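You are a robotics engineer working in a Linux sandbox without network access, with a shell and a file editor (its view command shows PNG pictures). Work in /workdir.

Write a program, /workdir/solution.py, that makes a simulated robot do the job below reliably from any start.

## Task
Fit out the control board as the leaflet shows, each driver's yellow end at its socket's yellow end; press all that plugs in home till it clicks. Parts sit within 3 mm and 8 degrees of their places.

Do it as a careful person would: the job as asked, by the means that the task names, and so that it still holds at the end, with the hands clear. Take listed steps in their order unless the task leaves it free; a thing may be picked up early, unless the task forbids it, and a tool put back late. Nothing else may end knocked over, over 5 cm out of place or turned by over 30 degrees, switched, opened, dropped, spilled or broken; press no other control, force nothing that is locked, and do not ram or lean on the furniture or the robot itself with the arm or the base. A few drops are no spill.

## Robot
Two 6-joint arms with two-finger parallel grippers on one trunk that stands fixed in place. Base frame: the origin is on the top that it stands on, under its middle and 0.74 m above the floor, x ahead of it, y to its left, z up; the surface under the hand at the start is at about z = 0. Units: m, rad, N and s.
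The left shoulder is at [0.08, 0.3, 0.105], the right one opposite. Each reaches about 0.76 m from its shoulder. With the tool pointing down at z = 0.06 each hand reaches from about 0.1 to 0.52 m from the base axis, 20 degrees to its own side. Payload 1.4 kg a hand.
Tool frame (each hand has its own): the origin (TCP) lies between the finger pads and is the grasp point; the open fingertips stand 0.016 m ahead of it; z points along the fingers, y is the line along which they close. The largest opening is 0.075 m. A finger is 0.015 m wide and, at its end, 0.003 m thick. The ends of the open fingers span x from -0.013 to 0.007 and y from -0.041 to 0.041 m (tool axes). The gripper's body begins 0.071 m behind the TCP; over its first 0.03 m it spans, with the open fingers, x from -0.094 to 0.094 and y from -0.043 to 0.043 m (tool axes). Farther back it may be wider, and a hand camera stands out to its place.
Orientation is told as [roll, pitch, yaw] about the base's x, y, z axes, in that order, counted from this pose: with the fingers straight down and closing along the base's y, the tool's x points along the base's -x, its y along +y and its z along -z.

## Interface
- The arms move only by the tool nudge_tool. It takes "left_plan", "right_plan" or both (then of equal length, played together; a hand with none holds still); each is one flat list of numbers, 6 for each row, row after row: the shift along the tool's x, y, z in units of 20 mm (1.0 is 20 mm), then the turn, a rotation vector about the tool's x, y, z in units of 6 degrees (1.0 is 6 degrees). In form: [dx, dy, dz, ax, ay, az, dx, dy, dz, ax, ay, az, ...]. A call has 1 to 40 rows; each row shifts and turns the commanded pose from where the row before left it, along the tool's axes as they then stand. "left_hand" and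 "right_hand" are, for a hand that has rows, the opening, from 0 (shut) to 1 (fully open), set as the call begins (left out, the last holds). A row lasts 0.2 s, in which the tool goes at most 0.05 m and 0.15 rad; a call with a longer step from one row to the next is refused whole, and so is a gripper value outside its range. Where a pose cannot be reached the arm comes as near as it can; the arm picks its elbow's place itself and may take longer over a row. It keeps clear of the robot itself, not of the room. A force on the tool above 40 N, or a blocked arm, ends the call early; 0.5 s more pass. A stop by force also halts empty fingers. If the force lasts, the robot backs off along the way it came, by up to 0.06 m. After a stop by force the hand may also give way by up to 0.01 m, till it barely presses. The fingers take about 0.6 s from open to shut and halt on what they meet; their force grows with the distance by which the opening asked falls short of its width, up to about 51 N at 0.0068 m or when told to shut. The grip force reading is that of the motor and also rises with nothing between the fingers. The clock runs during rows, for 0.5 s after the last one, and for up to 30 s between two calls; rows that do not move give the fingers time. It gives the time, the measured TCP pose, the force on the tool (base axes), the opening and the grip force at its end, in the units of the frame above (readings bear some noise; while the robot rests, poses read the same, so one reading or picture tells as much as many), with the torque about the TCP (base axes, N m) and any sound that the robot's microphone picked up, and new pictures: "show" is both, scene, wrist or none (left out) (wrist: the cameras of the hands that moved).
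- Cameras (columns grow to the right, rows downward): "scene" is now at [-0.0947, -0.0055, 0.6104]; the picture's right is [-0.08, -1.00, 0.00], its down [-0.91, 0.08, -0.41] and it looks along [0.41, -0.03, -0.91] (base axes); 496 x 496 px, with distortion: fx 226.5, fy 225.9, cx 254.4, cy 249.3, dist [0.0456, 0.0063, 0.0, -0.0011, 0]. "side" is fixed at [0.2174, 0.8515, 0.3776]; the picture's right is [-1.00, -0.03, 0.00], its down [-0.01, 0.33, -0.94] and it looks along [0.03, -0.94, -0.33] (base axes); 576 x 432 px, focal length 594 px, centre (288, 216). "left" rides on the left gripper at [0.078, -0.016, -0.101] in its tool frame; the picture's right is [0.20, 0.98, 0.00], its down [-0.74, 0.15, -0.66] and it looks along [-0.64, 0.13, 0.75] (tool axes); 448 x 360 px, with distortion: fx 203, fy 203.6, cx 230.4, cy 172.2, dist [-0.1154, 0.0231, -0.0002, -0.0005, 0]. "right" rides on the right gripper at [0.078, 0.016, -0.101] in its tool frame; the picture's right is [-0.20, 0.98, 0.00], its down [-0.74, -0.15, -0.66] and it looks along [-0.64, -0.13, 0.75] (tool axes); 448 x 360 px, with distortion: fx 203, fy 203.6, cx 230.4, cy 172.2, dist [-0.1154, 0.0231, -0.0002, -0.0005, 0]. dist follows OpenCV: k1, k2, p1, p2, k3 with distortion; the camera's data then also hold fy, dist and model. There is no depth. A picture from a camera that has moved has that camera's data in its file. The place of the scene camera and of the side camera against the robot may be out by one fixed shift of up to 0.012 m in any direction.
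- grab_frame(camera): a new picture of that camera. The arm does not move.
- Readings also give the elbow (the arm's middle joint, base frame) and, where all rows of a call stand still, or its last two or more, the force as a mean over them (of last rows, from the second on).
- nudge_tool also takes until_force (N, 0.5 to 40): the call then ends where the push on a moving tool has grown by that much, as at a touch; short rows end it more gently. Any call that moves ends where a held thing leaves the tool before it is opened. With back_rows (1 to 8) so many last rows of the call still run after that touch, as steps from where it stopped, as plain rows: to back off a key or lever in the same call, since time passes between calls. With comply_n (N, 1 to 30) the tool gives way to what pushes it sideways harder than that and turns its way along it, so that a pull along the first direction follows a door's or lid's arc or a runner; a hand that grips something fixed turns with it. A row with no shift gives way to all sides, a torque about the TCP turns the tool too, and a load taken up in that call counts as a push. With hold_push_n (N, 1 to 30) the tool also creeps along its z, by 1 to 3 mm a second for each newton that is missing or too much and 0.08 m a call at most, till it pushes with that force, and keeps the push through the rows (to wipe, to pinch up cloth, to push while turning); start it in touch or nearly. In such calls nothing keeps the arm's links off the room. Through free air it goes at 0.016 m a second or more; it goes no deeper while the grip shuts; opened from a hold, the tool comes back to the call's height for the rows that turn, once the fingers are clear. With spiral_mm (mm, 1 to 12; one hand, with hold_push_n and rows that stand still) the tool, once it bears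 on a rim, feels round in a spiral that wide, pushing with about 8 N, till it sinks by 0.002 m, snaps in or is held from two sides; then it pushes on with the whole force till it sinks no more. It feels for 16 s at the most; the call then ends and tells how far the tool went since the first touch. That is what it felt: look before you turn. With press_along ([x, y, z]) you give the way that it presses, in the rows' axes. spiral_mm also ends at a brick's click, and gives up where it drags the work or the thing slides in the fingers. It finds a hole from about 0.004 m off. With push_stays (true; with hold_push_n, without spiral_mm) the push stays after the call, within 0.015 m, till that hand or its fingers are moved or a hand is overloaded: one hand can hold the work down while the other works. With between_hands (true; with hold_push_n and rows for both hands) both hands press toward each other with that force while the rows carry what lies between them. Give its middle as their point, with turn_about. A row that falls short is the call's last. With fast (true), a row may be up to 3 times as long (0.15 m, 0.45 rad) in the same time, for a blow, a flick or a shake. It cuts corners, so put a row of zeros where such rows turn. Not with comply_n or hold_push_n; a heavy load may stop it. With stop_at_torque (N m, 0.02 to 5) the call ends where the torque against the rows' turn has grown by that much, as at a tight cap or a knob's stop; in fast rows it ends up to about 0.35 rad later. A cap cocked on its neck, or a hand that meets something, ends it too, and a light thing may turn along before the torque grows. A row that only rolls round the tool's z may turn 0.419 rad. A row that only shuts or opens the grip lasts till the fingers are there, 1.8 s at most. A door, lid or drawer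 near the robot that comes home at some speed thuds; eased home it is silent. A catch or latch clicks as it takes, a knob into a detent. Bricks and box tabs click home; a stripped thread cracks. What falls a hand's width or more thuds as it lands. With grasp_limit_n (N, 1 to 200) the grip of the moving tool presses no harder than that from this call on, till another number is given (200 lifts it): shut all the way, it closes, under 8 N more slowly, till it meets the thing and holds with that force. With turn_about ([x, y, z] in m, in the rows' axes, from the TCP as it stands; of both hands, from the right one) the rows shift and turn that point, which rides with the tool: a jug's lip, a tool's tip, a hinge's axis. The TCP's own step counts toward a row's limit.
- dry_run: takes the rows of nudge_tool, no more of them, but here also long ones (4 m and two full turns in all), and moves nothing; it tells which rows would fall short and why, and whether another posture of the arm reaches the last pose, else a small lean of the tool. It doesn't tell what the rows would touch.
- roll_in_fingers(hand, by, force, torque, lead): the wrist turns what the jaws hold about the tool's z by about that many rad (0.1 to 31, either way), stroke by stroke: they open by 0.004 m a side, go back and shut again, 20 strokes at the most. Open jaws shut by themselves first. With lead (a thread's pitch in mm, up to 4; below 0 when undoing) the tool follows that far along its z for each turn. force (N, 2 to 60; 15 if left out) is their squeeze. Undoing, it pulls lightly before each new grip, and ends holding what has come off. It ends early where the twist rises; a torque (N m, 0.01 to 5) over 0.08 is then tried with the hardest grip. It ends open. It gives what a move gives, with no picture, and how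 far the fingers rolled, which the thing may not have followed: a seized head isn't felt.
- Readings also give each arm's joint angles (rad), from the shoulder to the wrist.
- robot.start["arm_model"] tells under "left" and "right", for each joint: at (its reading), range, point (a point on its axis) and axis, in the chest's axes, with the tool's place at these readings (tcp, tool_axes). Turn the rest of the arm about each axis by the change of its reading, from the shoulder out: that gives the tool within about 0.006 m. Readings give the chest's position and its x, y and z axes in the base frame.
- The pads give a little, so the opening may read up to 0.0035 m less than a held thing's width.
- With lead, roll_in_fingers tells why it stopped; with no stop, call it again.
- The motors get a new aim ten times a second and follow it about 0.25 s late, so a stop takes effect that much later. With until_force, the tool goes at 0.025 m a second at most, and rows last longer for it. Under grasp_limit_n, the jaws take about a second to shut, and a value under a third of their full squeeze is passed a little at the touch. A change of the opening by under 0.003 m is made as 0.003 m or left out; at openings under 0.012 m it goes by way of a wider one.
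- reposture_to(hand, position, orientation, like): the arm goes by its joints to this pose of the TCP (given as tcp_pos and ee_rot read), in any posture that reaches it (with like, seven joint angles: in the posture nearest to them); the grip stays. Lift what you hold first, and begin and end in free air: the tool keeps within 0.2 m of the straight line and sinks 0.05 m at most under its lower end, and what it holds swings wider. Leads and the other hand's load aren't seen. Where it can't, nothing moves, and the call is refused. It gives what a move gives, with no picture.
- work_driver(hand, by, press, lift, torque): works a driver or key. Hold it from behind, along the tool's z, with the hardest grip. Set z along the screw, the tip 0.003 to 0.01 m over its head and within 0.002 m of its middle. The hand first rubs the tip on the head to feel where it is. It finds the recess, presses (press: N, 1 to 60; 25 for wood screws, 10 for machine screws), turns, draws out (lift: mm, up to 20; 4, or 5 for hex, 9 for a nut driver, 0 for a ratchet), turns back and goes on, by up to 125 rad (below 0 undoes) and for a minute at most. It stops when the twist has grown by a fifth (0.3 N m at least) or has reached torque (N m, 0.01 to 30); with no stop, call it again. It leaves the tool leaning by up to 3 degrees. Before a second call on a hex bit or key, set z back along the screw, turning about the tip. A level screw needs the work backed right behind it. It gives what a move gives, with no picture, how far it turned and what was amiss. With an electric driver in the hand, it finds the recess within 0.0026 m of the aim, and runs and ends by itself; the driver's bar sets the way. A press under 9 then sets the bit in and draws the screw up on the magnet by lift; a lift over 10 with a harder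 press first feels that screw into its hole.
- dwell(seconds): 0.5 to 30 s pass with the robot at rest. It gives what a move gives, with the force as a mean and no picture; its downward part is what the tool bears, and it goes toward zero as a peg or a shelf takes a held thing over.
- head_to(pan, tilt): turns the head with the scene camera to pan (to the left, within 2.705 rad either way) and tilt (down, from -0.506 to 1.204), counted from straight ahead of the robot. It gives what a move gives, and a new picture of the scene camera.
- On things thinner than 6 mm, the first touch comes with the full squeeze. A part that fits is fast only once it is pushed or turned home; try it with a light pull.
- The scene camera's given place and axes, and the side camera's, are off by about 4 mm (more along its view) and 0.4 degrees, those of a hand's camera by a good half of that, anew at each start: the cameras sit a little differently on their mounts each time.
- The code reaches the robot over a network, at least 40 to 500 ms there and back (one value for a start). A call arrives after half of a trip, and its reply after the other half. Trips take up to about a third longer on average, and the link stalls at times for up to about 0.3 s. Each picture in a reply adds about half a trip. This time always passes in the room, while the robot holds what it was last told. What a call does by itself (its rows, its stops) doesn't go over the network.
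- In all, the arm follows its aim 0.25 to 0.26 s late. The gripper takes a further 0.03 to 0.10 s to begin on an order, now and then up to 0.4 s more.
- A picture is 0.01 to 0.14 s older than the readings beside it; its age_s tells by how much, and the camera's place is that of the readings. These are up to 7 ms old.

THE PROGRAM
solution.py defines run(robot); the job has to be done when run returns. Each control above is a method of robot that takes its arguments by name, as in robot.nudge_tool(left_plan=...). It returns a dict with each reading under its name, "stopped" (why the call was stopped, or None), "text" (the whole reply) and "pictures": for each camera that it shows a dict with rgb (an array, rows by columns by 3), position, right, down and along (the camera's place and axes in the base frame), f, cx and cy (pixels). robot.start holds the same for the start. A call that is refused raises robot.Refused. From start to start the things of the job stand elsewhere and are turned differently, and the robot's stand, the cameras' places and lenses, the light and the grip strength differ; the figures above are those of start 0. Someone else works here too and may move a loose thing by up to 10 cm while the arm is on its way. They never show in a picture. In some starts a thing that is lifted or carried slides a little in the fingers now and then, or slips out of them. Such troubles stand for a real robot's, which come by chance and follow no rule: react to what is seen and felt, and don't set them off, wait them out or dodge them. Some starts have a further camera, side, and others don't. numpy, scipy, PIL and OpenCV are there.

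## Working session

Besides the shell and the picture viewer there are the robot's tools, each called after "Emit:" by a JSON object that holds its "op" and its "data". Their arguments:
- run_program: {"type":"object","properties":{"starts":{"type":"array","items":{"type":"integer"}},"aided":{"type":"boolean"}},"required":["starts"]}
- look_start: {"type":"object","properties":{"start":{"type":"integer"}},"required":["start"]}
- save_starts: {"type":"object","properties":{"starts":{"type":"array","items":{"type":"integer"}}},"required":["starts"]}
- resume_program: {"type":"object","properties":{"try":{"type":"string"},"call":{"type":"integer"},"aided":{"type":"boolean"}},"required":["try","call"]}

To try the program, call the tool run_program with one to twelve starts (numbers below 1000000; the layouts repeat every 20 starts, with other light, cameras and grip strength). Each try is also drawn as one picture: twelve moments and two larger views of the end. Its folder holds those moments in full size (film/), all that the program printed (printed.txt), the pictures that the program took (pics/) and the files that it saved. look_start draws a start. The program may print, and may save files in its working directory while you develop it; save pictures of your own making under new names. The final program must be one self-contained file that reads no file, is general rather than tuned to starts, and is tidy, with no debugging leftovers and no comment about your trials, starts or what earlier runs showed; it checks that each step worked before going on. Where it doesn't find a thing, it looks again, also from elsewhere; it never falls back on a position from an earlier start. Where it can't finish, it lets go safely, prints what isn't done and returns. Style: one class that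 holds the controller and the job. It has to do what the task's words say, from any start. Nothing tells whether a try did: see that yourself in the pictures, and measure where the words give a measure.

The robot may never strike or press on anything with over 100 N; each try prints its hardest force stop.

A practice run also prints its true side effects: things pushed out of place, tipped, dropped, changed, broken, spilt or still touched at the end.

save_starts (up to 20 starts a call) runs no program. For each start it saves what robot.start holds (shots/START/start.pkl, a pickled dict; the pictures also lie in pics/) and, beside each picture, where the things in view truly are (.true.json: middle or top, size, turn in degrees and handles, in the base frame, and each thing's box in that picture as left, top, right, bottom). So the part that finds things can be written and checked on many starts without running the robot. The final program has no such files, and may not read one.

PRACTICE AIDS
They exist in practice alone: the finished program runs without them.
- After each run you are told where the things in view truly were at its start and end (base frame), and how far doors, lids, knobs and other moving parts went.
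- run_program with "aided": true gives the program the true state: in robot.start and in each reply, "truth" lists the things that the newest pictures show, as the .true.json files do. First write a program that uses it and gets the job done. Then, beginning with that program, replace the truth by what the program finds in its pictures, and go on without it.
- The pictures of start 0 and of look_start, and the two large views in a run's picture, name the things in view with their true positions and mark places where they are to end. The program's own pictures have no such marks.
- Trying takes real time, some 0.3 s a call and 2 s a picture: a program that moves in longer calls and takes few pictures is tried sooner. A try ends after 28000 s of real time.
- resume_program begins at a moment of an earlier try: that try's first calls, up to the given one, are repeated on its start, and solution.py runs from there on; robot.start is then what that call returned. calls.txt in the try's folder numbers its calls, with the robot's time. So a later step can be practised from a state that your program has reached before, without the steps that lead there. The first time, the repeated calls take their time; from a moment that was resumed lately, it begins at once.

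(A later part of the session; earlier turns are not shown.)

View /workdir/runs/034_start161/film.png

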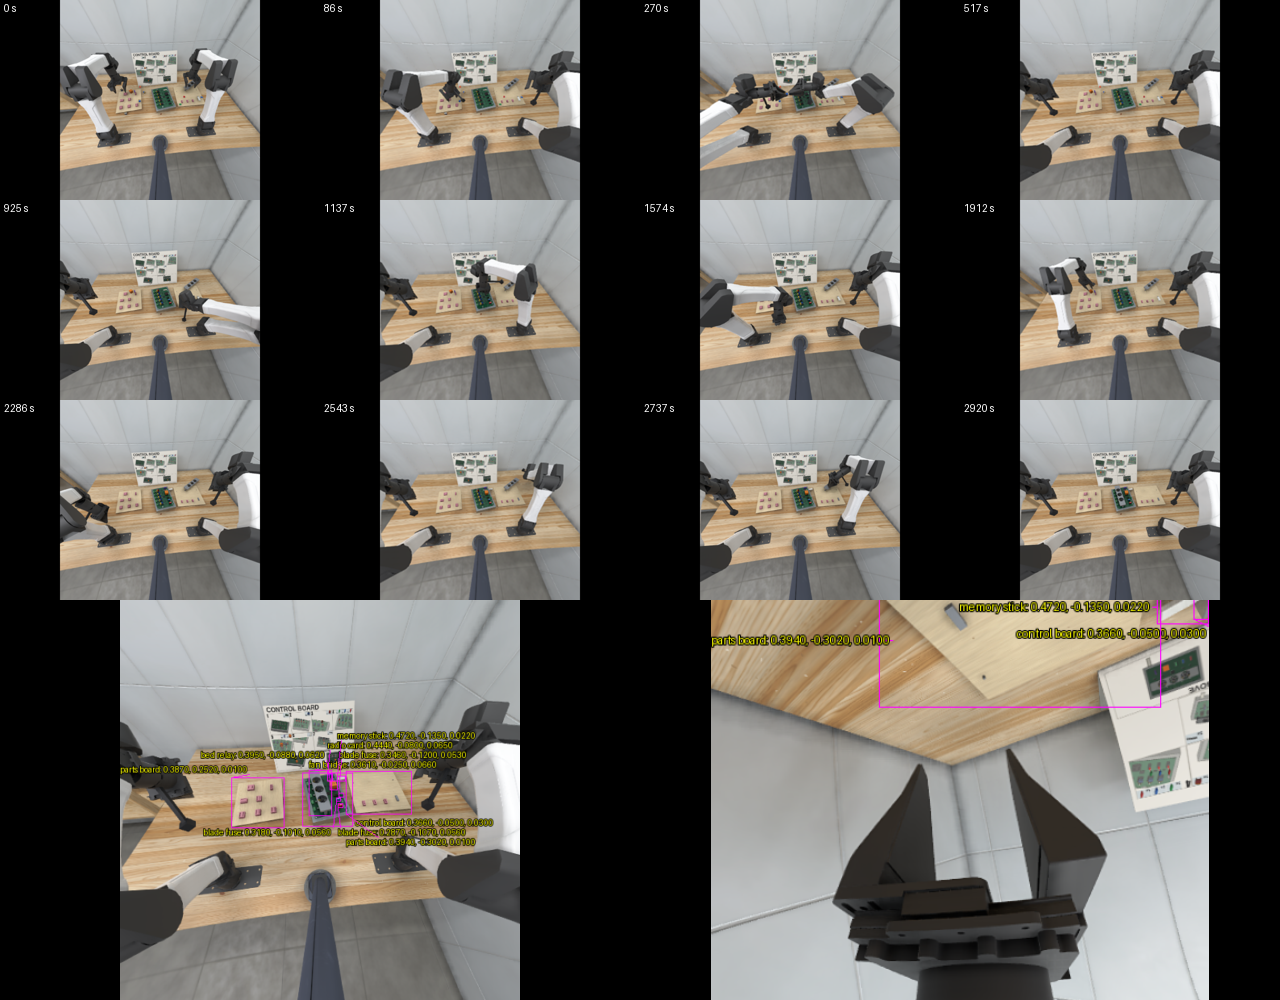

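```bash
cd /workdir/runs/034_start161; cat printed.txt; wc -l calls.txt; sed -n 1,3p calls.txt | cut -c1-300; ls pics | sed -n 1,10p; cat ../../dev/mont.py; wc -l ../../src/*.py
```

```text
the left hand is held off the fuse
the green fuse is not found
the green fuse is not found
the green fuse is not found
the green fuse is not found
the green fuse is not found
the green fuse is not found
Not done: 30 A fuse
1534 calls.txt
1 4.7 s nudge_tool
2 6.5 s nudge_tool
3 6.7 s grab_frame
000_left.json
000_left.png
000_right.json
000_right.png
000_scene.json
000_scene.png
000_side.json
000_side.png
004_scene.json
004_scene.png
import glob,cv2,numpy as np,sys
d,a,b,out=sys.argv[1],int(sys.argv[2]),int(sys.argv[3]),sys.argv[4]; cols=int(sys.argv[5]) if len(sys.argv)>5 else 6; w=1800//cols; h=w*360//448
f=[p for p in sorted(glob.glob(d+'/pics/*.png'),key=lambda p:int(p.split('/')[-1].split('_')[0])) if a<=int(p.split('/')[-1].split('_')[0])<=b]
ims=[]
for p in f:
    im=cv2.resize(cv2.imread(p),(w,h),interpolation=cv2.INTER_AREA); cv2.putText(im,p.split('/')[-1][:-4],(5,15),0,0.5,(0,255,255),1); ims.append(im)
while len(ims)%cols: ims.append(0*ims[0])
cv2.imwrite(out,np.vstack([np.hstack(ims[k:k+cols]) for k in range(0,len(ims),cols)])); print(len(f))
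   208 ../../src/a_geometry.py
   108 ../../src/b_shapes.py
   190 ../../src/c_models.py
   425 ../../src/d_vision.py
   235 ../../src/e_filter.py
   218 ../../src/f_motion.py
   124 ../../src/g_survey.py
   230 ../../src/h_parts.py
   191 ../../src/i_grasps.py
   269 ../../src/j_handle.py
   295 ../../src/k_plug.py
   109 ../../src/l_job.py
  2602 total
```

```bash
cd /workdir; cat src/l_job.py
```

```text
from k_plug import *

# ---------------------------------------------------------------- the controller and the job

TOO_AWKWARD = 12  # The cost of a plan above which the part is first laid down elsewhere.
TROUBLES = (Setback, ValueError, LookupError, cv2.error)


class Job(Job):
    # ------------------------------------------------------------ the job

    def socket_of(self, part, step):
        """The seat of a step in which a part stands, if it does."""
        depth, aside = dict(stick=(-0.004, 0.009), bridge=(IN_MOUTH, 0.005)).get(step.shape.kind, (-0.0015, 0.003))
        seats = step.seat @ np.array(step.shape.twins)
        return next((seat for seat in seats if self.sunk(part, seat, depth, aside)), None)

    def confirm(self, step, part, seat, hand, clicked):
        """A part that has been put in is done if it has clicked, or is seen to sit low after being pressed twice."""
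        self.ease(OTHER[hand])
        seen = clicked or self.look(hand, part).part
        self.log('END', step.name, clicked, seen, gap(self.on_seat(part, seat), np.eye(4), np.zeros(3)) * 1e3)
        low, bridge = self.sunk(part, seat) and self.rise(part, seat) < HOME, step.shape.kind == 'bridge'
        if seen is False:
            self.forget(part)
        elif bridge and self.on_seat(part, seat)[2, 3] < -0.004:  # Only with its legs up can its deck lie so low.
            self.place(part, self.where(part) @ OVERTURNED, scatter(0.001, 0.02))
        elif clicked or low and (step.presses > 1 or bridge):
            self.place(part, seat, scatter(0.0003, 0.01), 'board')
            step.part = part
        self.back_off(OTHER[hand])

    def trouble_with(self, part, step):
        """The cost of getting hold of a part for a step; none if it is held or stands in the step's socket."""
        if part.holder is not None or self.socket_of(part, step) is not None:
            return 0
        return min(cheapest(self.picks(hand, part)) for hand in HANDS)

    def advance(self, step):
        """Takes the next action that a step needs."""
        held = [part for part in self.parts if part.holder in HANDS]
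        if held and held[0].shape is not step.shape:
            return self.set_down(held[0])
        fitted = [other.part for other in self.steps]
        parts = held or [part for part in self.parts
                         if part.shape is step.shape and part.X is not None and part not in fitted]
        if not parts:
            return self.find_parts(step.shape)
        part = min(parts, key=lambda part: self.trouble_with(part, step))
        seat = None if held else self.socket_of(part, step)
        if seat is not None and part.holder is None:
            self.release(part, 'board')
        if seat is not None and step.presses < 2 and step.shape.kind != 'stick':
            step.presses += 1
            return self.confirm(step, part, seat, *self.press_home(part, seat))
        plan = self.best_plan(part, step)
        if plan.cost > TOO_AWKWARD * (1 + step.shifts) or len(self.shunned) > 3:
            step.shifts += 1
            return self.set_down(part) if held else self.shift(part)
        self.log('PLAN', step.name, plan.cost, plan.hands, np.array([g.cost for g in plan.grasps]))
        if not held:
            step.presses = 0
            self.pick(plan.hands[0], part, plan.grasps[0])
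        elif len(plan.hands) > 1:
            self.pass_on(part, plan.grasps[1])
        else:
            seat = plan.grasps[0].seat
            self.confirm(step, part, seat, plan.hands[0], self.plug_in(part, seat))

    def attempt(self, action, *arguments):
        """Runs an action and tells whether it worked; after a setback the hands draw back and the board is checked."""
        self.trying = None
        try:
            action(*arguments)
            return True
        except TROUBLES as trouble:
            print(trouble)
            self.log('SETBACK', trouble)
        self.shunned += [self.trying] if self.trying else []
        self.fence_in(0)
        for hand in sorted(HANDS, key=lambda hand: self.held(hand) is None):
            with suppress(*TROUBLES):
                self.back_off(hand)
        with suppress(*TROUBLES):
            self.sight_board(self.snap('scene'))
        return False

    def fit(self, step):
        """Works at a step till it is done or has failed too often."""
        setbacks, self.vain_searches, self.shunned = 0, 0, []
        for _ in range(40):
            if step.part is None and setbacks < 14 and self.vain_searches < 3:
                setbacks += not self.attempt(self.advance, step)

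    def clear_away(self, hand):
        """Lays down what a hand still holds and takes the hand out of the way."""
        if self.held(hand):
            self.set_down(self.held(hand))
        self.rest(hand)

    def work(self):
        """Does the leaflet's steps in order; any that is left open is tried again before the bridge covers it."""
        if self.first_look():
            for step in self.steps[:-1] + self.steps:
                self.fit(step)
            for hand in HANDS:
                any(self.attempt(self.clear_away, hand) for _ in range(3))
        undone = [step.name for step in self.steps if step.part is None]
        print('Not done: ' + ', '.join(undone) if undone else 'All parts are fitted.')
```

```bash
cd /workdir; cat src/k_plug.py src/h_parts.py
```

```text
from j_handle import *

# ---------------------------------------------------------------- for plugging in

SEARCH_GRID = np.stack(np.meshgrid(*[np.arange(-16, 17) * 0.00025] * 2), -1)
PLAY = dict(driver=1.1, fuse=1.1, relay=1, radio=0.7, stick=0.7, bridge=0.8)  # The miss in mm that a socket forgives.
IN_MOUTH, HOME = 0.003, 0.002  # The depth at which a plug has entered, and the height under which it is home.
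SKEWED, FEELING = 0.12 * Y_AXIS, np.array([0, 0, -4.0])  # Turn and force with which a level plug feels for its socket.
PLUG_FORCES, HOME_FORCES, BRIDGE_FORCES = ([10, 14, 18, 22], [14, 18, 22, 26]), [12, 18, 22, 26], [8, 13]
# Pitch, yaw and force with which a level plug is rocked home.
ROCKING = [(0, 0, 8), (0, 0, 12), (0, 0, 15), (0.1, 0, 17), (-0.1, 0, 17), (0, 0.07, 18), (0, -0.07, 18),
           (0.16, 0, 19), (-0.16, 0, 19), (0, 0, 19)]


class Job(Job):
    # ------------------------------------------------------------ pressing

    def press(self, hand, point, way, travel, forces):
        """Moves the tool along a way and presses there ever harder, till it clicks or gives way. The push stays."""
        clicks, touch = self.clicks, self.joints(hand, shifted(self.tool(hand), way * travel))[0]
        path, bend = self.leg(hand, self.q[hand], touch, 0.004), strain(hand, touch, point, way)
        for force in forces:
            aim = touch + force * bend
            if joint_room(aim) < 0.01 or norm((tool_at(hand, aim) - tool_at(hand, touch))[:3, 3]) > MOST_STRAIN:
                self.log('STRAINED', force, joint_room(aim))
                break
            stopped = self.exert(hand, np.r_[path, self.leg(hand, path[-1], aim, 0.008, 0.04)[1:], [aim] * 2], force)
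            gone, path = gap(self.tool(hand), self.links(hand, touch)[-1], point), aim[None]
            self.log('press', hand, force, np.array(self.reply.get(hand + '_mean force', 0)), gone * 1e3, self.reply.get('heard', ''),
                     np.array(self.reply[OTHER[hand] + '_contact_force']) if self.backer else '')
            if stopped or self.clicks > clicks or norm(gone[:3]) > 0.012:
                break
        return Record(hand=hand, touch=touch, bend=bend)

    def fingertips(self, hand, points, along, push, depth, walls, extra=0, other=None):
        """The best pose, in the board's frame, for shut fingers to push on one of these points down to a depth."""
        R, way = self.rolled(along), unit(push)
        tips = TIP + np.clip((way @ R)[:, :1] * 0.03, -0.004, 0.004) * X_AXIS
        M = pose(R, points - (R @ tips[..., None])[..., 0])
        q, reach = self.joints(hand, np.array([shifted(M, depth * way), shifted(M, -0.03 * way)]))
        aim = strain(hand, q[0], points, push)
        cost = 2 * norm(aim) + pinch_cost(reach.min(0), 0.25) + extra
        order = [k for k in np.argsort(cost) if reach[:, k].min() > 0.05 and joint_room(q[0, k] + aim[k]) > 0.03]
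        other = joined([walls_of(*shape) for shape in self.arm_shapes(OTHER[hand], other)])
        for first in range(0, len(order), 60):
            some = np.array(order[first:first + 60])
            room = np.minimum(self.room(hand, q[:, some], walls, 0, False),
                              self.room(hand, q[:, some], other, 0, False) - 0.022).min(0)
            if room.max() > 0.002:
                k = some[np.argmin(np.where(room > 0.002, cost[some] + pinch_cost(room, 0.008), np.inf))]
                return Record(cost=cost[k], hand=hand, M=inv(self.board.X) @ M[k], point=carry(inv(M[k]), points[k]))
        return Record(cost=np.inf)

    def press_with_tips(self, tips, part, way, forces):
        """Brings shut fingers to where they are to press, looking on the way, and presses."""
        self.fingers(tips.hand, 0)
        self.approach(tips.hand, shifted(self.board.X @ tips.M, -0.008 * way), -0.017 * way)
        for off in (0.008, 0.004):
            self.look(tips.hand, part)
            self.settle(tips.hand, shifted(self.board.X @ tips.M, -off * way), 0.001)
        return self.press(tips.hand, carry(self.tool(tips.hand), tips.point), way, 0.005, forces)

    def backing(self, hand, seat, q):
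        """How a hand can back the control board against a level push into a seat, with the other arm at a posture."""
        other, push = Record(q={OTHER[hand]: q}, opening={OTHER[hand]: 0.02}), 12 * (self.board.X @ seat)[:3, 2]
        for count, lean in ((4000, 0.35), (10000, 0.6), (25000, 0.6)):
            aside, along = self.rng.uniform(-0.06, 0.025, count), lean * self.rng.normal(size=(count, 3)) - Z_AXIS
            spots = np.c_[seat[0, 3] + aside, np.full(count, -seat[1, 3]), self.rng.uniform(0.014, 0.026, count)]
            tips = self.fingertips(hand, carry(self.board.X, spots), along, push, -0.009, self.walls(None),
                                   20 * abs(aside), other)
            if np.isfinite(tips.cost):
                break
        return tips

    def back_board(self, hand, part, seat, q):
        tips = self.backing(hand, seat, q)
        self.log('hold', hand, tips.cost, tips.M[:3, 3] if np.isfinite(tips.cost) else '')
        if not np.isfinite(tips.cost):
            raise Setback(f'the {hand} hand cannot back the control board')
        self.backer = self.press_with_tips(tips, part, (self.board.X @ seat)[:3, 2], [BACKING])

    # ------------------------------------------------------------ plugging a part in

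    def tool_for(self, part, seat, lift, aside=(0, 0)):
        """The tool's pose that puts its part over the seat."""
        return self.board.X @ seat @ pose(p=[*aside, lift]) @ inv(part.X)

    def on_seat(self, part, seat):
        """A part's pose in the frame of its seat."""
        return inv(self.board.X @ seat) @ self.where(part)

    def rise(self, part, seat):
        """How far a part's highest side still stands off its seat."""
        return carry(self.on_seat(part, seat), part.shape.verts * [1, 1, 0])[:, 2].max()

    def sunk(self, part, seat, depth=IN_MOUTH, aside=0.005):
        """Whether a part's plug is at least so deep in the socket."""
        off = gap(self.on_seat(part, seat), np.eye(4), np.zeros(3))
        in_line = norm(off[:3] * [1, 1, 0.2]) < aside and norm(off[3:]) < 60 * aside
        return in_line and self.rise(part, seat) < part.shape.plug - depth

    def touched(self, part, seat, height, axes):
        """Takes in that a part is felt to stand at a height over its seat, as far as these of the seat's axes go."""
        X, ways = seat @ pose(p=height * Z_AXIS), np.pad(seat[:3, axes], ((0, 3), (0, 0))) / 0.0006
        self.loosen(part, IN_FINGERS / 2)
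        felt = Record(X=X, info=ways @ ways.T, pull=np.zeros(6))
        self.fuse(part, self.board, felt, carry(X, -part.shape.plug * Z_AXIS))

    def likeliest(self, part, seat, misses):
        """Where to aim beside the seat, when the part did not go in with the tool at these poses in its frame."""
        cov = seat[:3, :2].T @ self.belief(part, self.board, pivot=seat[:3, 3]).cov[:3, :3] @ seat[:3, :2]
        cov += (0.0004 + 0.00015 * len(misses)) ** 2 * np.eye(2)
        chance = np.exp(-(SEARCH_GRID @ np.linalg.inv(cov) * SEARCH_GRID).sum(-1) / 2)
        for M in misses:
            chance *= 1 - 0.9 * np.exp(-(norm(SEARCH_GRID - (M @ part.X)[:2, 3]) / MM / PLAY[part.shape.kind]) ** 4)
        return SEARCH_GRID.reshape(-1, 2)[blur(chance, 2).argmax()]

    def push(self, part, travel, forces):
        hand, X = part.holder, self.where(part)
        self.press(hand, X[:3, 3], -X[:3, 2], travel, forces)
        self.ease(hand)

    def elbow_room(self, part, seat, lift, aside=(0, 0)):
        """The room that a hand has when it holds its part over a seat."""
        q, reach = self.joints(part.holder, self.tool_for(part, seat, lift, aside))
        return self.room(part.holder, q, self.walls(None, [part]), load=False) - (reach < 0)

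    def hover(self, part, seat, lift, aside=(0, 0), within=0.001):
        """Holds a part over its seat, provided that the hand, as it now holds the part, has room to plug it in."""
        if self.elbow_room(part, seat, 0, aside) < -0.0025:
            raise Setback(f'the {part.name} sits askew in the fingers')
        self.settle(part.holder, self.tool_for(part, seat, part.shape.plug + lift, aside), within, 6)

    def enter(self, part, seat, aside):
        """Sets a held part lightly on its socket, and again if it lands wide of the aim."""
        for _ in range(4):
            self.hover(part, seat, 0.0015, aside, 0.0005)
            self.push(part, np.clip(self.on_seat(part, seat)[2, 3] - part.shape.plug + 0.0025, 0.002, 0.008), [5])
            self.log('PECK', aside * 1e3, gap(self.on_seat(part, seat), np.eye(4), np.zeros(3)) * 1e3)
            wide = norm(self.on_seat(part, seat)[:2, 3] - aside)
            if wide < 0.8 * MM * PLAY[part.shape.kind] or self.sunk(part, seat):
                break
        if wide > 0.005:
            raise Setback(f'the {part.name} is held off its socket')

    def tip_of(self, part, seat):
        """Where a plug's end is, in the frame of its socket's mouth."""
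        return carry(self.on_seat(part, seat), -part.shape.plug * Z_AXIS)

    def lean(self, part, seat, aim, turn, force, rows=3):
        """Leads a plug's end toward an aim while it presses with a force, in the seat's frame; tells where it gets."""
        hand, mouth = part.holder, self.board.X @ seat
        X = mouth @ pose(rot(turn), aim)
        q = self.joints(hand, X @ pose(p=part.shape.plug * Z_AXIS) @ inv(part.X))[0]
        q = bent(hand, q, strain(hand, q, X[:3, 3], mouth[:3, :3] @ force))
        self.exert(hand, np.linspace(self.aims.get(hand, self.q[hand]), q, rows + 1), -force[2])
        self.log('LEAN', np.array(aim) * 1e3, turn * 10, np.array(force), 'at', self.tip_of(part, seat) * 1e3, turn_of(self.on_seat(part, seat)[:3, :3]) * 10,
                 mouth[:3, :3].T @ self.reply[hand + '_contact_force'], norm(np.array(self.reply[OTHER[hand] + '_contact_force'])), self.reply.get('heard', ''))
        return self.tip_of(part, seat)

    def stroke(self, part, seat, reach, side):
        """Strokes one edge of a level plug up and down its wall; tells the aim at which the socket has caught it."""
        hand, mouth, aim, skew = part.holder, self.board.X @ seat, -0.0025 * side * X_AXIS, side * SKEWED
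        self.settle(hand, self.tool_for(part, seat @ pose(rot(skew), aim), part.shape.plug + 0.003), 0.001, 6)
        up = np.sign(mouth[2, 1])
        lag = 0.002 + 3 * strain(hand, self.q[hand], mouth[:3, 3], Z_AXIS) ** 2 @ JOINT_STIFFNESS
        self.log('FEEL', 'lag', lag * 1e3, 'up', up, 'side', side)
        first = tip = self.lean(part, seat, aim, skew, FEELING, 5)
        for way in (up, -up, up):
            aim[1], dipped, stalled = tip[1], False, False
            while not stalled and way * tip[1] < reach + 0.0025 * way * up + 0.002 * dipped:
                aim[1] += way * lag / 4
                tip = self.lean(part, seat, aim, skew, FEELING)
                dipped, stalled = tip[2] < first[2] - 0.0007, way * (aim - tip)[1] > lag
                # On the way down it may also be the table that stops the hand.
                if stalled and (way == up or dipped) or tip[2] < first[2] - 0.003:
                    return tip * [1, 1, 0] + way * lag / 2 * Y_AXIS
        return None

    def feel_in(self, part, seat, reach):
        """Lets the socket catch one edge of a level plug and draws the rest in sideways; tells whether it could."""
        lift = part.shape.plug - IN_MOUTH
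        side = max((1, -1), key=lambda side: self.elbow_room(part, seat @ pose(rot(side * SKEWED)), lift))
        aim = self.stroke(part, seat, reach, side)
        if aim is None:
            return False
        for k, force in enumerate((1, 1.5, 2, 2.5)):
            tip = self.lean(part, seat, aim - 0.002 * (k % 2) * Y_AXIS, side * SKEWED, FEELING + side * force * X_AXIS)
            aim[0] = tip[0]
            if side * tip[0] > reach:
                break
        tip = self.lean(part, seat, tip * [1, 1, 0], 0 * SKEWED, 1.5 * FEELING + side * X_AXIS, 5)
        self.log('FELT', True, gap(self.on_seat(part, seat), np.eye(4), np.zeros(3)) * 1e3)
        return norm(tip[:2]) < reach + 0.005 and tip[2] > -0.018

    def rock_in(self, part, seat):
        """Presses and rocks a level plug that has been felt into its socket, till it clicks or slips off."""
        clicks = self.clicks
        self.touched(part, seat, self.on_seat(part, seat)[2, 3], [0, 1])
        self.log('TOUCHED', gap(self.on_seat(part, seat), np.eye(4), np.zeros(3)) * 1e3)
        tip = first = self.tip_of(part, seat)
        for pitch, yaw, force in ROCKING:
            tip = self.lean(part, seat, tip * Z_AXIS, np.array([pitch, yaw, 0]), -force * Z_AXIS, 6)
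            if self.clicks > clicks or norm((tip - first) * [1, 1, 0.4]) > 0.007:
                break

    def tug(self, part):
        """Pulls lightly at a held part; tells how far it rose."""
        X = self.where(part)
        self.press(part.holder, X[:3, 3], X[:3, 2], 0.008, [4])
        self.log('PULL', (self.where(part) - X)[:3, 3] @ X[:3, 2] * 1e3)
        return (self.where(part) - X)[:3, 3] @ X[:3, 2]

    def drive_in(self, part, seat, eyes, forces):
        """Pushes a part that has been set on its socket; tells whether the socket has taken it."""
        clicks = self.clicks
        self.push(part, 0, forces)
        if self.clicks > clicks:
            return True
        for eye in eyes:
            self.look(eye, part)
        self.log('SEAT', gap(self.on_seat(part, seat), np.eye(4), np.zeros(3)) * 1e3, self.rise(part, seat) * 1e3)
        if part.shape.kind == 'bridge' and self.sunk(part, seat):
            return True
        risen = self.tug(part)
        if risen > 0.005:
            self.touched(part, seat, part.shape.plug + risen, [2])
        self.ease(part.holder)
        return risen < 0.005

    def plug_down(self, part, seat, sure):
        """Tries a part on an upright socket at one likely spot after another; tells whether it went in."""
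        hand, eyes, misses = part.holder, [part.holder], []
        for attempt in range(6):
            if attempt == bool(sure) and self.watch(part):
                self.look(OTHER[hand], part)
                eyes.append(OTHER[hand])
            self.enter(part, seat, self.likeliest(part, seat, misses))
            misses.append(inv(self.board.X @ seat) @ self.tool(hand))
            forces = BRIDGE_FORCES if part.shape.kind == 'bridge' else PLUG_FORCES[attempt % 2]
            if self.drive_in(part, seat, eyes, forces):
                return True
        return False

    def plug_level(self, part, seat):
        """Feels a part into a socket in the board's side, which the other hand backs; tells whether it went in."""
        hand, clicks = part.holder, self.clicks
        self.back_board(OTHER[hand], part, seat, self.q[hand])
        for reach in (0.004, 0.006, 0.008):
            if self.feel_in(part, seat, reach) and self.clicks == clicks:
< truncated lines 251-258 >
...fted(self.tool(hand), out), 0.002)
            self.look(hand, part)
            self.hover(part, seat, 0.004)
        return False

    def plug_in(self, part, seat):
        """Brings a held part to its socket, finds the way in, presses and lets go; tells whether it clicked."""
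        hand, level = part.holder, part.shape.kind == 'stick'
        clicks, self.trying = self.clicks, (hand, inv(part.X))
        self.rest(OTHER[hand])
        self.approach(hand, self.tool_for(part, seat, part.shape.plug + 0.004), 0.035 * Z_AXIS)
        self.look(hand, part)
        if level and self.watch(part):
            self.look(OTHER[hand], part)
        self.hover(part, seat, 0.004)
        sure = self.look(hand, part).board and part.shape.kind != 'bridge'
        if not (self.plug_level(part, seat) if level else self.plug_down(part, seat, sure)):
            raise Setback(f'the {part.name} does not go in')
        self.let_go(part, 'board')
        return self.clicks > clicks

    def press_home(self, part, seat):
        """Presses on the top of a part that stands in its socket; tells the hand that did, and whether it clicked."""
        for hand in HANDS:
            self.rest(hand)
        way, clicks, top = -(self.board.X @ seat)[:3, 2], self.clicks, carry(self.where(part), part.shape.top)
        walls, depth = self.walls(None, [part]), max(self.rise(part, seat), 0) + 0.001
        points, along = np.tile(top, (1500, 1)), way + 0.25 * self.rng.normal(size=(1500, 3))
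        forces = BRIDGE_FORCES if part.shape.kind == 'bridge' else HOME_FORCES
        options = [self.fingertips(hand, points, along, forces[-2] * way, depth, walls) for hand in HANDS]
        tips = min(options, key=lambda tips: tips.cost)
        if not np.isfinite(tips.cost):
            raise Setback(f'no hand can press on the {part.name}')
        hand = tips.hand
        self.press_with_tips(tips, part, way, forces)
        self.ease(hand)
        self.settle(hand, shifted(self.tool(hand), -0.025 * way), tries=1)
        return hand, self.clicks > clicks
from g_survey import *


def lying(shape, X):
    """How like a pose is to one in which the shape usually lies, from 0 to 1."""
    return max(0, (shape.ups @ X[2, :3]).max()) ** 20


def alike(a, b):
    return a.shape is b.shape and any(norm(turn_of((inv(a.X) @ b.X @ twin)[:3, :3])) < 0.5 for twin in a.shape.twins)


def distinct(ideas):
    """The best idea of each sort, the best first."""
    ideas = sorted(ideas, key=lambda idea: -idea.value)
    return [idea for k, idea in enumerate(ideas) if not any(alike(idea, better) for better in ideas[:k])]


class Job(Job):
    # ------------------------------------------------------------ finding the parts

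    def aboard(self, spot):
        """Whether a spot lies over the control board."""
        return bool((abs(carry(inv(self.board.X), spot)[:2]) < (0.125, 0.085)).all())

    def known(self, aboard):
        """The things whose place is known, but for those on which parts are looked for."""
        return [t for t in self.things if t.X is not None and t not in [*self.trays.values()] + [self.board] * aboard]

    def marked(self, view, aboard):
        """The view with the signs of unknown parts on the table, or on the control board."""
        signs = np.clip(evidence(view.rgb, list(SIGNS), BOARD_BEDS if aboard else BEDS) - 0.5, 0, 1)
        uncovered = self.masked(view, things=self.known(aboard)).open
        view.signs = (signs * np.array([*SIGNS.values()], F32)).max(-1) * uncovered
        return view

    def shot(self, view, spot, thing=None, radius=0.028):
        into = inv(self.camera(view))
        seen = carry(into, spot)
        return Record(view=view, into=into, others=self.others(view, thing), grain=seen[2] / view.lens.f / MM,
                      grounds=[*grounds_round(view, seen, radius), PAINT['pink']])

    def centred(self, views, spot):
        """The middle of what all pictures show near a spot."""
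        steps = np.arange(-0.03, 0.031, 0.003)
        heights = steps + 0.031 + 0.04 * self.aboard(spot)
        grid = np.stack(np.meshgrid(spot[0] + steps, spot[1] + steps, heights), -1).reshape(len(steps), -1, 3)
        mass = 1
        for view in views:
            px = pixels(view.lens, carry(inv(self.camera(view)), grid)).astype(F32)
            mass = mass * (0.02 + cv2.remap(blur(np.minimum(view.signs, 0.7), 1), px, None, cv2.INTER_LINEAR))
        for _ in range(6):
            weight = mass * np.exp(-(norm(grid - spot) / 0.02) ** 2)
            spot = np.tensordot(weight, grid) / weight.sum()
        return spot

    def worth(self, shots, shape, poses, reach=0):
        """The evidence for a shape in mm2 a picture, and the poses shifted to where it is best."""
        total, moved = 0, []
        for shot, X in zip(shots, poses):
            Y, value, _ = merit(shot.view, shape, shot.into @ X, shot.others, shot.grounds, reach)
            total += value * shot.grain ** 2
            moved.append(inv(shot.into) @ Y)
        return total / len(shots), moved

    def placed(self, shots, shape, X):
        """An idea of what lies where: a turned shape, shifted onto the pictures."""
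        value, poses = self.worth(shots, shape, [X] * len(shots), 5)
        middles = carry(np.array(poses), shape.middle)
        rays = unit(middles - [inv(shot.into)[:3, 3] for shot in shots])
        across = 1.02 * np.eye(3) - rays[:, :, None] * rays[:, None]
        middle = np.linalg.solve(across.sum(0), np.einsum('nij,nj->i', across, middles))
        return Record(value=value * len(shots) + 150 * lying(shape, X), shape=shape,
                      X=shifted(poses[0], middle - middles[0]))

    def refined(self, shots, idea, softs=(1.2,) * 4 + (0.5,) * 3 + (0,) * 4, flat=False):
        """An idea fitted closely, and rated by its colours, its edges and how flat it lies."""
        shape, X, edges = idea.shape, idea.X, 0
        if flat:
            up = X[:3, :3] @ shape.ups[np.argmax(shape.ups @ X[2, :3])]
            X = twist(np.r_[0, 0, 0, np.cross(up, Z_AXIS)], carry(X, shape.middle)) @ X
        X, poses = align_all(shots, shape, X, softs, 0.002 if flat else 0.4)
        for shot, Y in zip(shots, poses):
            middle = carry(shot.into @ Y, shape.middle)
            fit = compare(shot.view, shape, shot.into @ Y, shot.others, middle, 0)
            edges += fit.edges * shot.grain if fit else 0
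        colour = self.worth(shots, shape, poses)[0]
        return Record(value=colour * len(shots) + 0.4 * edges + 150 * lying(shape, X), shape=shape, X=X)

    def recognise(self, views, spot, shapes):
        """What lies at the spot, and by how much that idea beats any other."""
        spot = self.centred(views, spot)
        shots = [self.shot(view, spot) for view in views]
        ideas = [self.placed(shots, shape, inv(shot.into) @ X) for shape in shapes for shot in shots[-2:]
                 for X in guesses(shot.view, shape, carry(shot.into, spot), shot.grounds, shot.into[:3, 2], 3)]
        ideas = distinct([self.refined(shots, idea) for idea in distinct(ideas)[:5]])
        best = ideas[0]
        turned = [self.placed(shots, shape, best.X @ twist(np.r_[0, 0, 0, turn], shape.core))
                  for shape in shapes if shape.kind == best.shape.kind for turn in QUARTER_TURNS]
        ideas = distinct(ideas + [self.refined(shots, idea) for idea in distinct(turned)[:7] if not alike(idea, best)])
        ideas = distinct(ideas + [self.refined(shots, ideas[0], [0.5] * 3 + [0] * 7, flat) for flat in (False, True)])
        ideas[0].lead = ideas[0].value - max([0] + [idea.value for idea in ideas[1:]])
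        ideas[0].ideas = ideas
        return ideas[0]

    def floors(self, *more):
        return joined([walls_of(TABLE, np.eye(4))] + [walls_of(t.shape, t.X) for t in (*self.trays.values(), *more)])

    def lay(self, part, X):
        """Takes a part to lie at a pose, at the height at which it rests on what is under it."""
        shape, lifts = part.shape, np.arange(-0.003, 0.007, 0.00025)
        if shape.kind == 'stick' and X[2, 1] < 0:
            X = X @ HALF_TURN
        middle, points = carry(X, shape.middle), carry(X, shape.skin[(shape.skin[:, 2] >= 0) | (X[2, 2] < 0.9)])
        points = middle + (points - middle) * (1 if shape.kind == 'bridge' else [0.7, 0.7, 1])
        clear = clearance(self.floors(self.board), points + lifts[:, None, None] * Z_AXIS) > -0.0001
        rests = clear[-1] and not clear[0]
        cov = scatter([0.002, 0.002, 0.0007 if rests else 0.002],
                      np.array([0.04, 0.04, 0.06]) * min(1, 0.04 / shape.radius))
        self.place(part, shifted(X, rests * lifts[clear.argmax()] * Z_AXIS), cov)

    def forget(self, part):
        """Gives up the estimate of a part; the search for it will begin where it was."""
        self.hints.append(self.middle(part))
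        part.X = part.holder = None

    def find_bridge(self, bridge, views):
        """Finds the bridge, however it lies, in pictures from above."""
        shape, paints = bridge.shape, ['grey', 'black']
        plan = self.plan(views, 0.033, paints, BEDS) * self.area()[..., None]
        found = [plan_search(plan, shape, paints, np.arange(45) * np.pi / 22.5, spin(X_AXIS, roll))[0][1]
                 for roll in np.arange(5) * np.pi / 4]
        shots = [Record(view=view, into=inv(self.camera(view)), others=self.others(view, bridge), grounds=BEDS, grain=1)
                 for view in views]
        clearest = sorted(shots, key=lambda shot: -self.worth([shot], shape, found[:1], 10)[0])[:3]
        softs = [3] * 5 + [1.5] * 5 + [0.5] * 5
        ideas = [self.refined(clearest, self.placed(clearest, shape, shifted(X, 0.004 * Z_AXIS)), softs) for X in found]
        best = max(ideas, key=lambda idea: idea.value)
        self.log('bridge', [int(i.value) for i in ideas], best.X[:3, 3], best.X[2, :3])
        if best.value > 1000:
            ways = [Record(shape=shape, X=X) for X in (best.X, best.X @ OVERTURNED)]
            self.lay(bridge, max(ways, key=lambda way: self.refined(shots, way, softs[7:]).value).X)

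    def area(self):
        """The cells of the plan where parts may lie."""
        return (PLAN_X > 0.125) & (PLAN_X < 0.64) & (abs(PLAN_Y - self.board.X[1, 3]) < 0.56)

    def blobs(self, views, aboard):
        """Spots on the table, or on the control board, where the pictures show something unknown, clearest first."""
        maps, strength, height = [self.marked(view, aboard).signs for view in views], 0, 0
        for level in (0.047, 0.057, 0.07) if aboard else (0.005, 0.015, 0.025, 0.04):
            total, weight = 0, 0.5
            for view, signs in zip(views, maps):
                px, shown = plan_pixels(view, self.camera(view), level)
                total, weight = total + cv2.remap(signs, px, None, cv2.INTER_LINEAR) * shown, weight + shown
            mean = blur((total / weight).astype(F32), 1.3) * self.area()
            height, strength = np.where(mean > strength, level, height), np.maximum(mean, strength)
        peaks = np.flatnonzero((strength == cv2.dilate(strength, np.ones((9, 9), np.uint8))) & (strength > 0.05))
        peaks = peaks[np.argsort(-strength.flat[peaks])]
        spots = np.c_[PLAN_X.flat[peaks], PLAN_Y.flat[peaks], height.flat[peaks]]
        return [spot for spot in spots if self.aboard(spot) == aboard and self.vacant(spot)]

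    def vacant(self, spot):
        """Whether a spot lies clear of all that is known."""
        known = joined([walls_of(t.shape, self.where(t)) for t in self.known(self.aboard(spot))])
        return clearance(known, spot + np.outer([0, 0.008], Z_AXIS)) > 0.008

    def identify(self, spot):
        """Looks at a spot from several sides till it is clear which of the missing parts lies there, and how."""
        hand, aboard, views, sides, idea = HANDS[int(spot[1] < 0)], self.aboard(spot), [], [], None
        missing = {id(part.shape): part for part in self.parts if part.X is None and part.shape.kind != 'bridge'}

        def cost(side, far):
            if not sides:
                return 1.5 * (1 - side[:, 2]) + 8 * far
            alike_side = np.maximum((side @ np.array(sides).T).max(1) - 0.55, 0)
            total = 3 * alike_side + 4 * np.maximum(0.5 - side[:, 2], 0) + 8 * far
            return total - (abs(side @ idea.X[:3, 0]) if idea else 0)

        self.rest(OTHER[hand])
        while len(views) < 4 and len(sides) < len(views) + 2:
            sides.append(self.viewpoint(hand, spot, 0.11, 0.19, cost))
            view = self.snap(hand)
            for thing in (self.board, self.trays[hand]):
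                self.sight_large(thing, view)
            seen = carry(inv(self.camera(self.marked(view, aboard))), spot)
            near = crop(view.signs, window_of(view.lens, seen[None], 0.022 * view.lens.f / seen[2]))
            if near.sum() * (seen[2] / view.lens.f / MM) ** 2 < 25:  # Nothing is there, or glare washes it out.
                continue
            views.append(view)
            if len(views) > 1:
                idea = self.recognise(views, spot, [part.shape for part in missing.values()])
                self.log('idea', spot * 1e3, len(views), idea.shape.kind, idea.shape.colour, int(idea.value), int(idea.lead), idea.X[2, :3])
                if idea.value < 90 * len(views):
                    return
                spot = carry(idea.X, idea.shape.middle)
                if idea.lead > 120 and idea.value > 200 * len(views):
                    break
        if idea and idea.value > 120 * len(views):
            self.lay(missing[id(idea.shape)], idea.X)

    def examine(self, spots):
        """Identifies what lies at these spots, as long as parts are missing."""
        while spots and any(part.X is None for part in self.parts[:-1]):
            spot = spots.pop(0)
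            self.fence_in(0, [other for other in spots[:12] if norm(other - spot) > 0.03])
            with suppress(Setback):
                self.identify(spot)
            spots = [other for other in spots if self.vacant(other)]
        self.fence_in(0)

    def find_parts(self, shape):
        """Looks for the parts whose place is not known, till one more of this shape is found."""
        def missing():
            return sum(part.X is None and part.shape is shape for part in self.parts)

        before, hints, self.hints = missing(), self.hints, []
        self.examine([spot for spot in hints if spot[2] < 0.04 + 0.05 * self.aboard(spot)])
        if missing() < before:
            return
        views, bridge = self.survey(), self.parts[-1]
        if bridge.X is None:
            self.find_bridge(bridge, views)
        self.examine(self.blobs(views, False)[:24])
        if missing() >= before:
            self.examine(self.blobs(views, True)[:4])
        if missing() >= before:
            self.forget_loose()
            self.vain_searches += 1
            raise Setback(f'the {shape.colour} {shape.kind} is not found')
```

```bash
cd /workdir/runs/034_start161; python3 - <<'E'
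import glob
f=sorted(glob.glob('pics/*.png'),key=lambda p:int(p.split('/')[-1].split('_')[0]))
t={int(l.split()[0]):l.split()[1] for l in open('calls.txt')}
print(' '.join(p[5:-4]+'@'+t.get(int(p[5:].split('_')[0]),'0') for p in f if 650<int(p[5:].split('_')[0])<1000))
E
```

```text
656_right@1109.3 661_right@1114.2 668_right@1121.5 670_right@1123.7 672_left@1129.9 675_left@1139.8 680_left@1144.8 685_left@1150.5 694_left@1159.2 695_right@1160.0 698_left@1163.6 700_right@1165.3 703_right@1167.9 708_right@1175.0 713_right@1183.0 721_right@1196.5 722_left@1198.8 726_right@1204.4 729_right@1209.2 764_right@1248.1 768_left@1252.5 780_right@1269.8 781_left@1276.2 802_right@1316.5 803_left@1320.7 827_right@1385.2 828_left@1391.0 834_right@1408.0 837_right@1414.2 839_right@1417.2 841_scene@1420.5 843_left@1423.5 845_left@1426.5 847_left@1432.7 849_left@1436.2 851_left@1439.2 854_right@1443.9 856_right@1446.5 858_right@1452.2 860_right@1465.5 862_right@1469.9 865_right@1484.2 867_right@1491.2 869_right@1495.4 872_right@1502.7 874_right@1508.8 876_right@1518.5 878_right@1523.0 880_right@1528.0 882_right@1533.5 884_right@1538.0 886_right@1541.3 888_right@1548.4 889_scene@1551.3 891_scene@1559.0 893_left@1564.6 895_left@1568.7 897_left@1574.3 899_left@1581.0 901_left@1584.9 904_right@1590.2 906_right@1592.5 908_right@1596.1 910_right@1601.0 912_right@1604.5 915_left@1610.5 917_left@1612.9 919_left@1615.7 921_left@1621.6 924_left@1640.1 926_left@1649.1 929_right@1653.9 931_right@1660.0 933_right@1665.5 935_right@1671.3 937_right@1676.7 939_right@1682.0 942_left@1686.7 944_left@1691.0 946_left@1700.1 948_left@1704.6 950_left@1709.0 952_left@1714.2 953_scene@1718.9 955_scene@1722.0 957_left@1726.3 959_left@1729.5 961_left@1732.6 963_left@1735.2 965_left@1738.5 968_right@1746.5 970_right@1749.6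 972_right@1752.9 974_right@1755.3 976_right@1758.0 979_left@1776.3 981_left@1780.2 983_left@1789.1 985_left@1793.5 987_left@1801.1 990_left@1809.5 993_right@1815.8 995_right@1822.1 997_right@1825.3 999_right@1829.6
```

```bash
cd /workdir; python3 dev/mont.py runs/034_start161 694 860 v/a.png 6; sed -n 720,836p runs/034_start161/calls.txt | awk '{printf "%s:%s ", $1,$2}'
```

```text
32
720:1195.7 721:1196.5 722:1198.8 723:1200.3 724:1201.7 725:1203.2 726:1204.4 727:1205.3 728:1206.8 729:1209.2 730:1210.1 731:1211.0 732:1212.0 733:1212.9 734:1213.7 735:1214.6 736:1215.5 737:1217.3 738:1218.2 739:1219.0 740:1219.9 741:1220.7 742:1222.4 743:1223.2 744:1225.3 745:1226.8 746:1228.2 747:1229.7 748:1230.9 749:1231.8 750:1233.5 751:1236.0 752:1236.8 753:1237.7 754:1238.5 755:1239.4 756:1240.3 757:1241.1 758:1242.0 759:1243.8 760:1244.7 761:1245.5 762:1246.4 763:1247.3 764:1248.1 765:1249.0 766:1249.8 767:1251.7 768:1252.5 769:1254.8 770:1256.3 771:1257.7 772:1259.2 773:1260.4 774:1261.3 775:1263.0 776:1265.5 777:1266.4 778:1267.7 779:1269.0 780:1269.8 781:1276.2 782:1277.6 783:1278.5 784:1282.3 785:1283.1 786:1286.8 787:1287.0 788:1290.4 789:1291.2 790:1293.5 791:1294.3 792:1297.1 793:1298.0 794:1299.6 795:1300.4 796:1302.4 797:1303.2 798:1308.3 799:1311.2 800:1312.1 801:1315.7 802:1316.5 803:1320.7 804:1321.6 805:1323.8 806:1324.6 807:1327.3 808:1328.1 809:1333.0 810:1337.7 811:1338.5 812:1343.8 813:1344.6 814:1349.9 815:1350.8 816:1356.1 817:1357.0 818:1360.6 819:1361.4 820:1367.8 821:1368.6 822:1374.1 823:1374.9 824:1378.1 825:1379.0 826:1384.4 827:1385.2 828:1391.0 829:1391.8 830:1398.2 831:1399.1 832:1404.1 833:1405.0 834:1408.0 835:1410.7 836:1410.9 
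```

View /workdir/v/a.png

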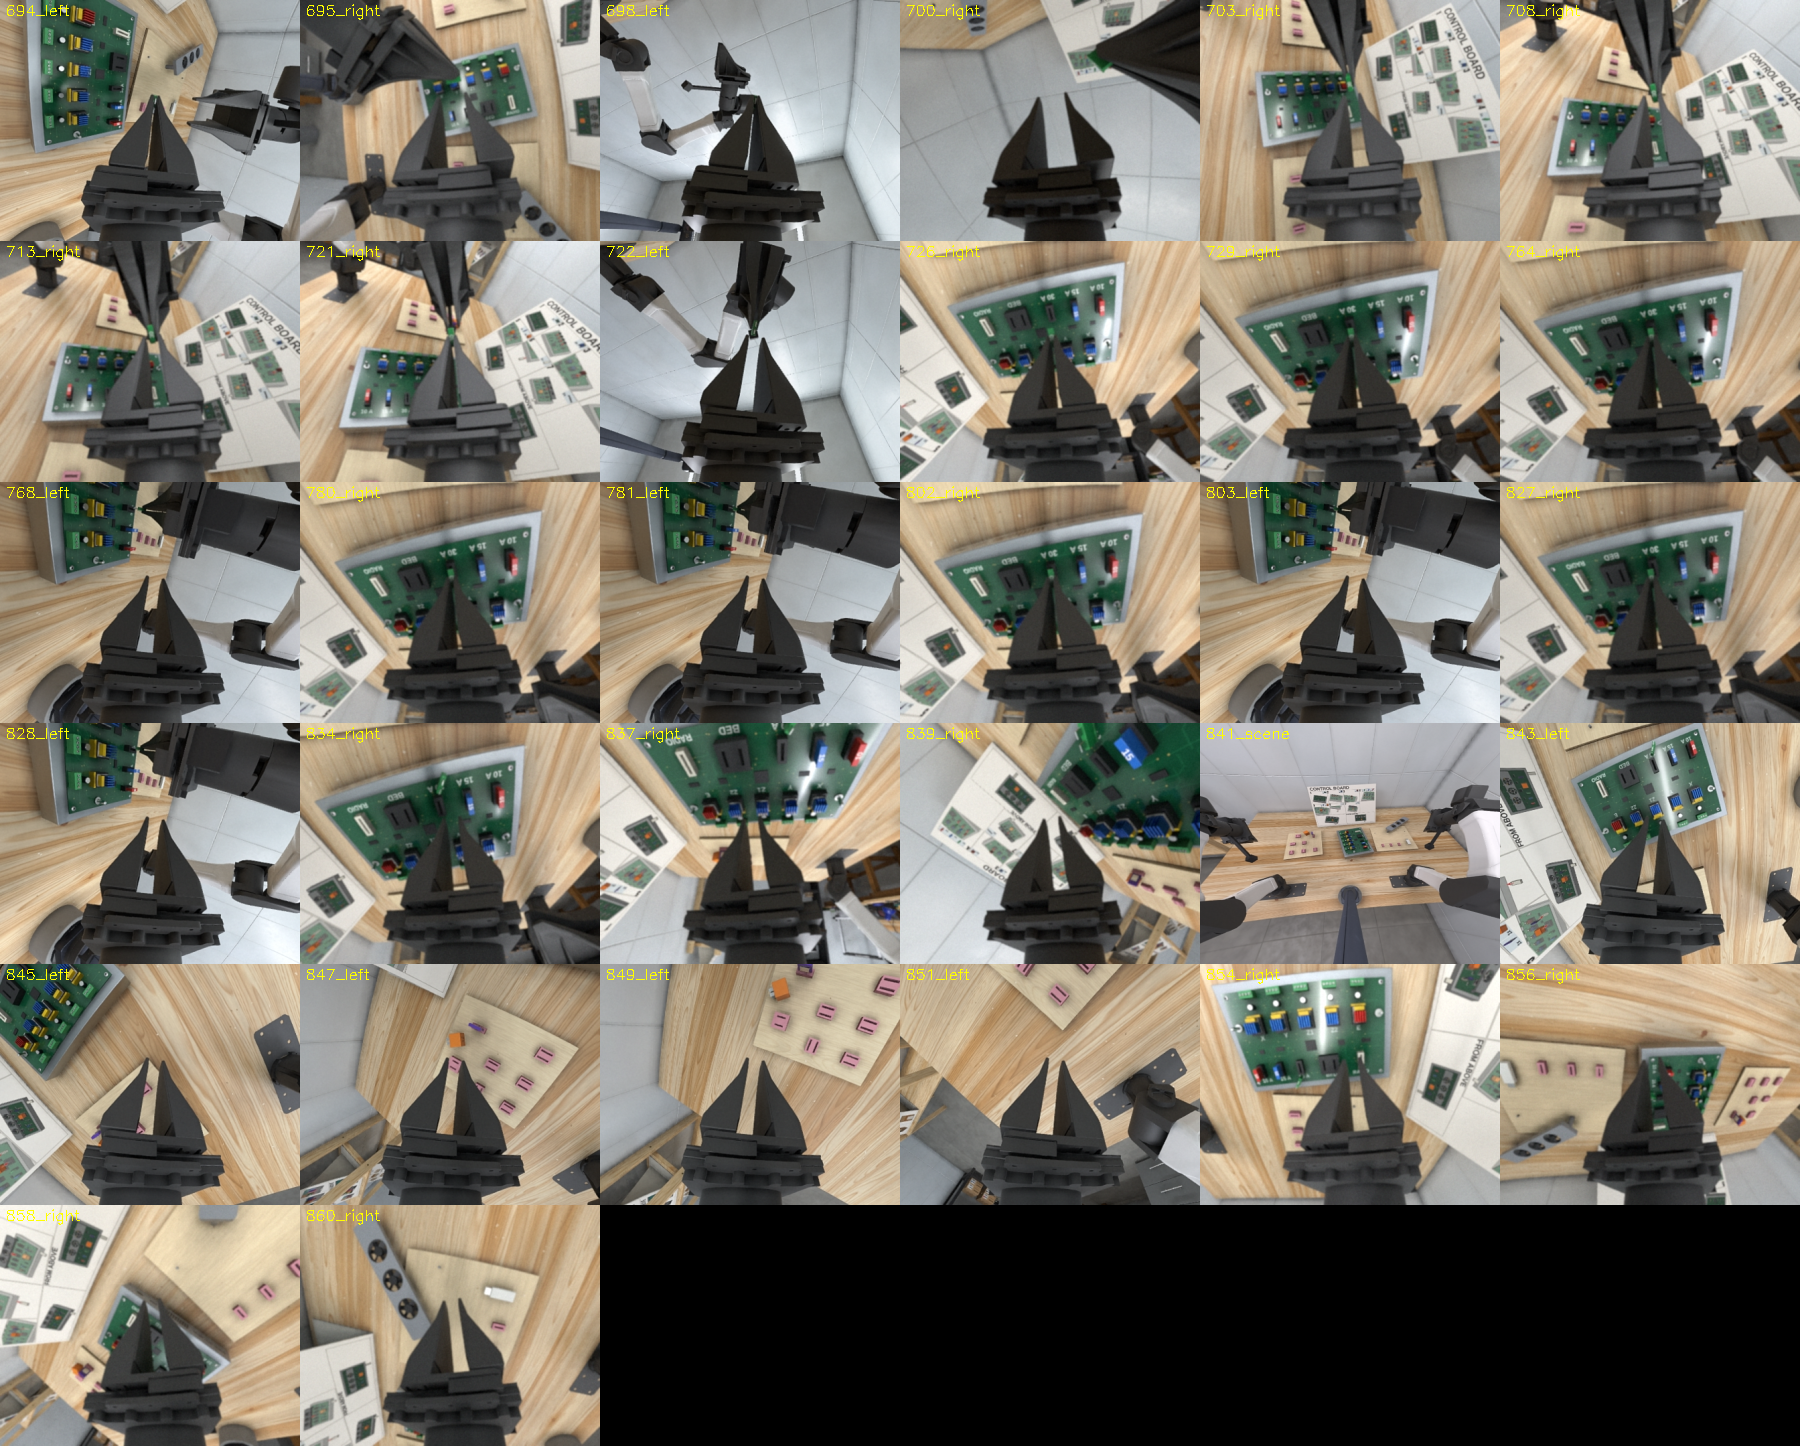

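```bash
cd /workdir; for s in 175 162 167 169; do python3 - <<E
import glob
f=sorted(glob.glob('runs/034_start$s/pics/*.png'),key=lambda p:int(p.split('/')[-1].split('_')[0]))
print($s,[p.split('/')[-1][:-4] for p in f[-30:]])
E
done
```

```text
175 ['1023_right', '1028_right', '1033_right', '1041_right', '1042_left', '1045_right', '1048_left', '1051_left', '1056_left', '1061_left', '1069_left', '1070_right', '1074_left', '1076_right', '1077_scene', '1081_left', '1084_right', '1088_right', '1110_left', '1130_left', '1171_right', '1175_right', '1180_right', '1187_right', '1189_right', '1193_right', '1195_left', '1207_right', '1208_left', '1211_right']
162 ['1013_left', '1021_left', '1023_left', '1030_left', '1055_right', '1060_right', '1065_right', '1072_right', '1074_right', '1076_left', '1080_left', '1085_left', '1090_left', '1098_left', '1099_right', '1102_left', '1104_right', '1111_left', '1114_right', '1118_right', '1150_right', '1155_right', '1159_right', '1166_right', '1168_right', '1174_right', '1176_left', '1188_right', '1189_left', '1192_right']
167 ['1186_left', '1193_left', '1195_left', '1198_left', '1213_right', '1218_right', '1223_right', '1230_right', '1232_right', '1234_left', '1237_left', '1241_left', '1247_left', '1255_left', '1256_right', '1259_left', '1261_right', '1268_left', '1271_right', '1276_right', '1316_right', '1321_right', '1326_right', '1333_right', '1335_right', '1338_right', '1340_left', '1352_right', '1353_left', '1356_right']
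169 ['1105_right', '1107_left', '1110_left', '1115_left', '1120_left', '1128_left', '1129_right', '1132_left', '1134_right', '1135_scene', '1142_left', '1145_right', '1148_right', '1182_right', '1187_right', '1192_right', '1199_right', '1201_right', '1204_left', '1207_left', '1212_left', '1214_left', '1222_left', '1223_right', '1226_left', '1229_left', '1231_right', '1241_left', '1242_right', '1245_left']
```

```bash
cd /workdir; python3 - <<'E'
import glob,cv2,numpy as np
rows=[]
for s in (175,162,167,169):
    f=sorted(glob.glob(f'runs/034_start{s}/pics/*.png'),key=lambda p:int(p.split('/')[-1].split('_')[0]))[-4:]
    ims=[]
    for p in f:
        im=cv2.resize(cv2.imread(p),(448,360)); cv2.putText(im,str(s)+' '+p.split('/')[-1][:-4],(5,15),0,0.5,(0,255,255),1); ims.append(im)
    rows.append(np.hstack(ims))
cv2.imwrite('v/a.png',np.vstack(rows))
E
```

```text
(no output)
```

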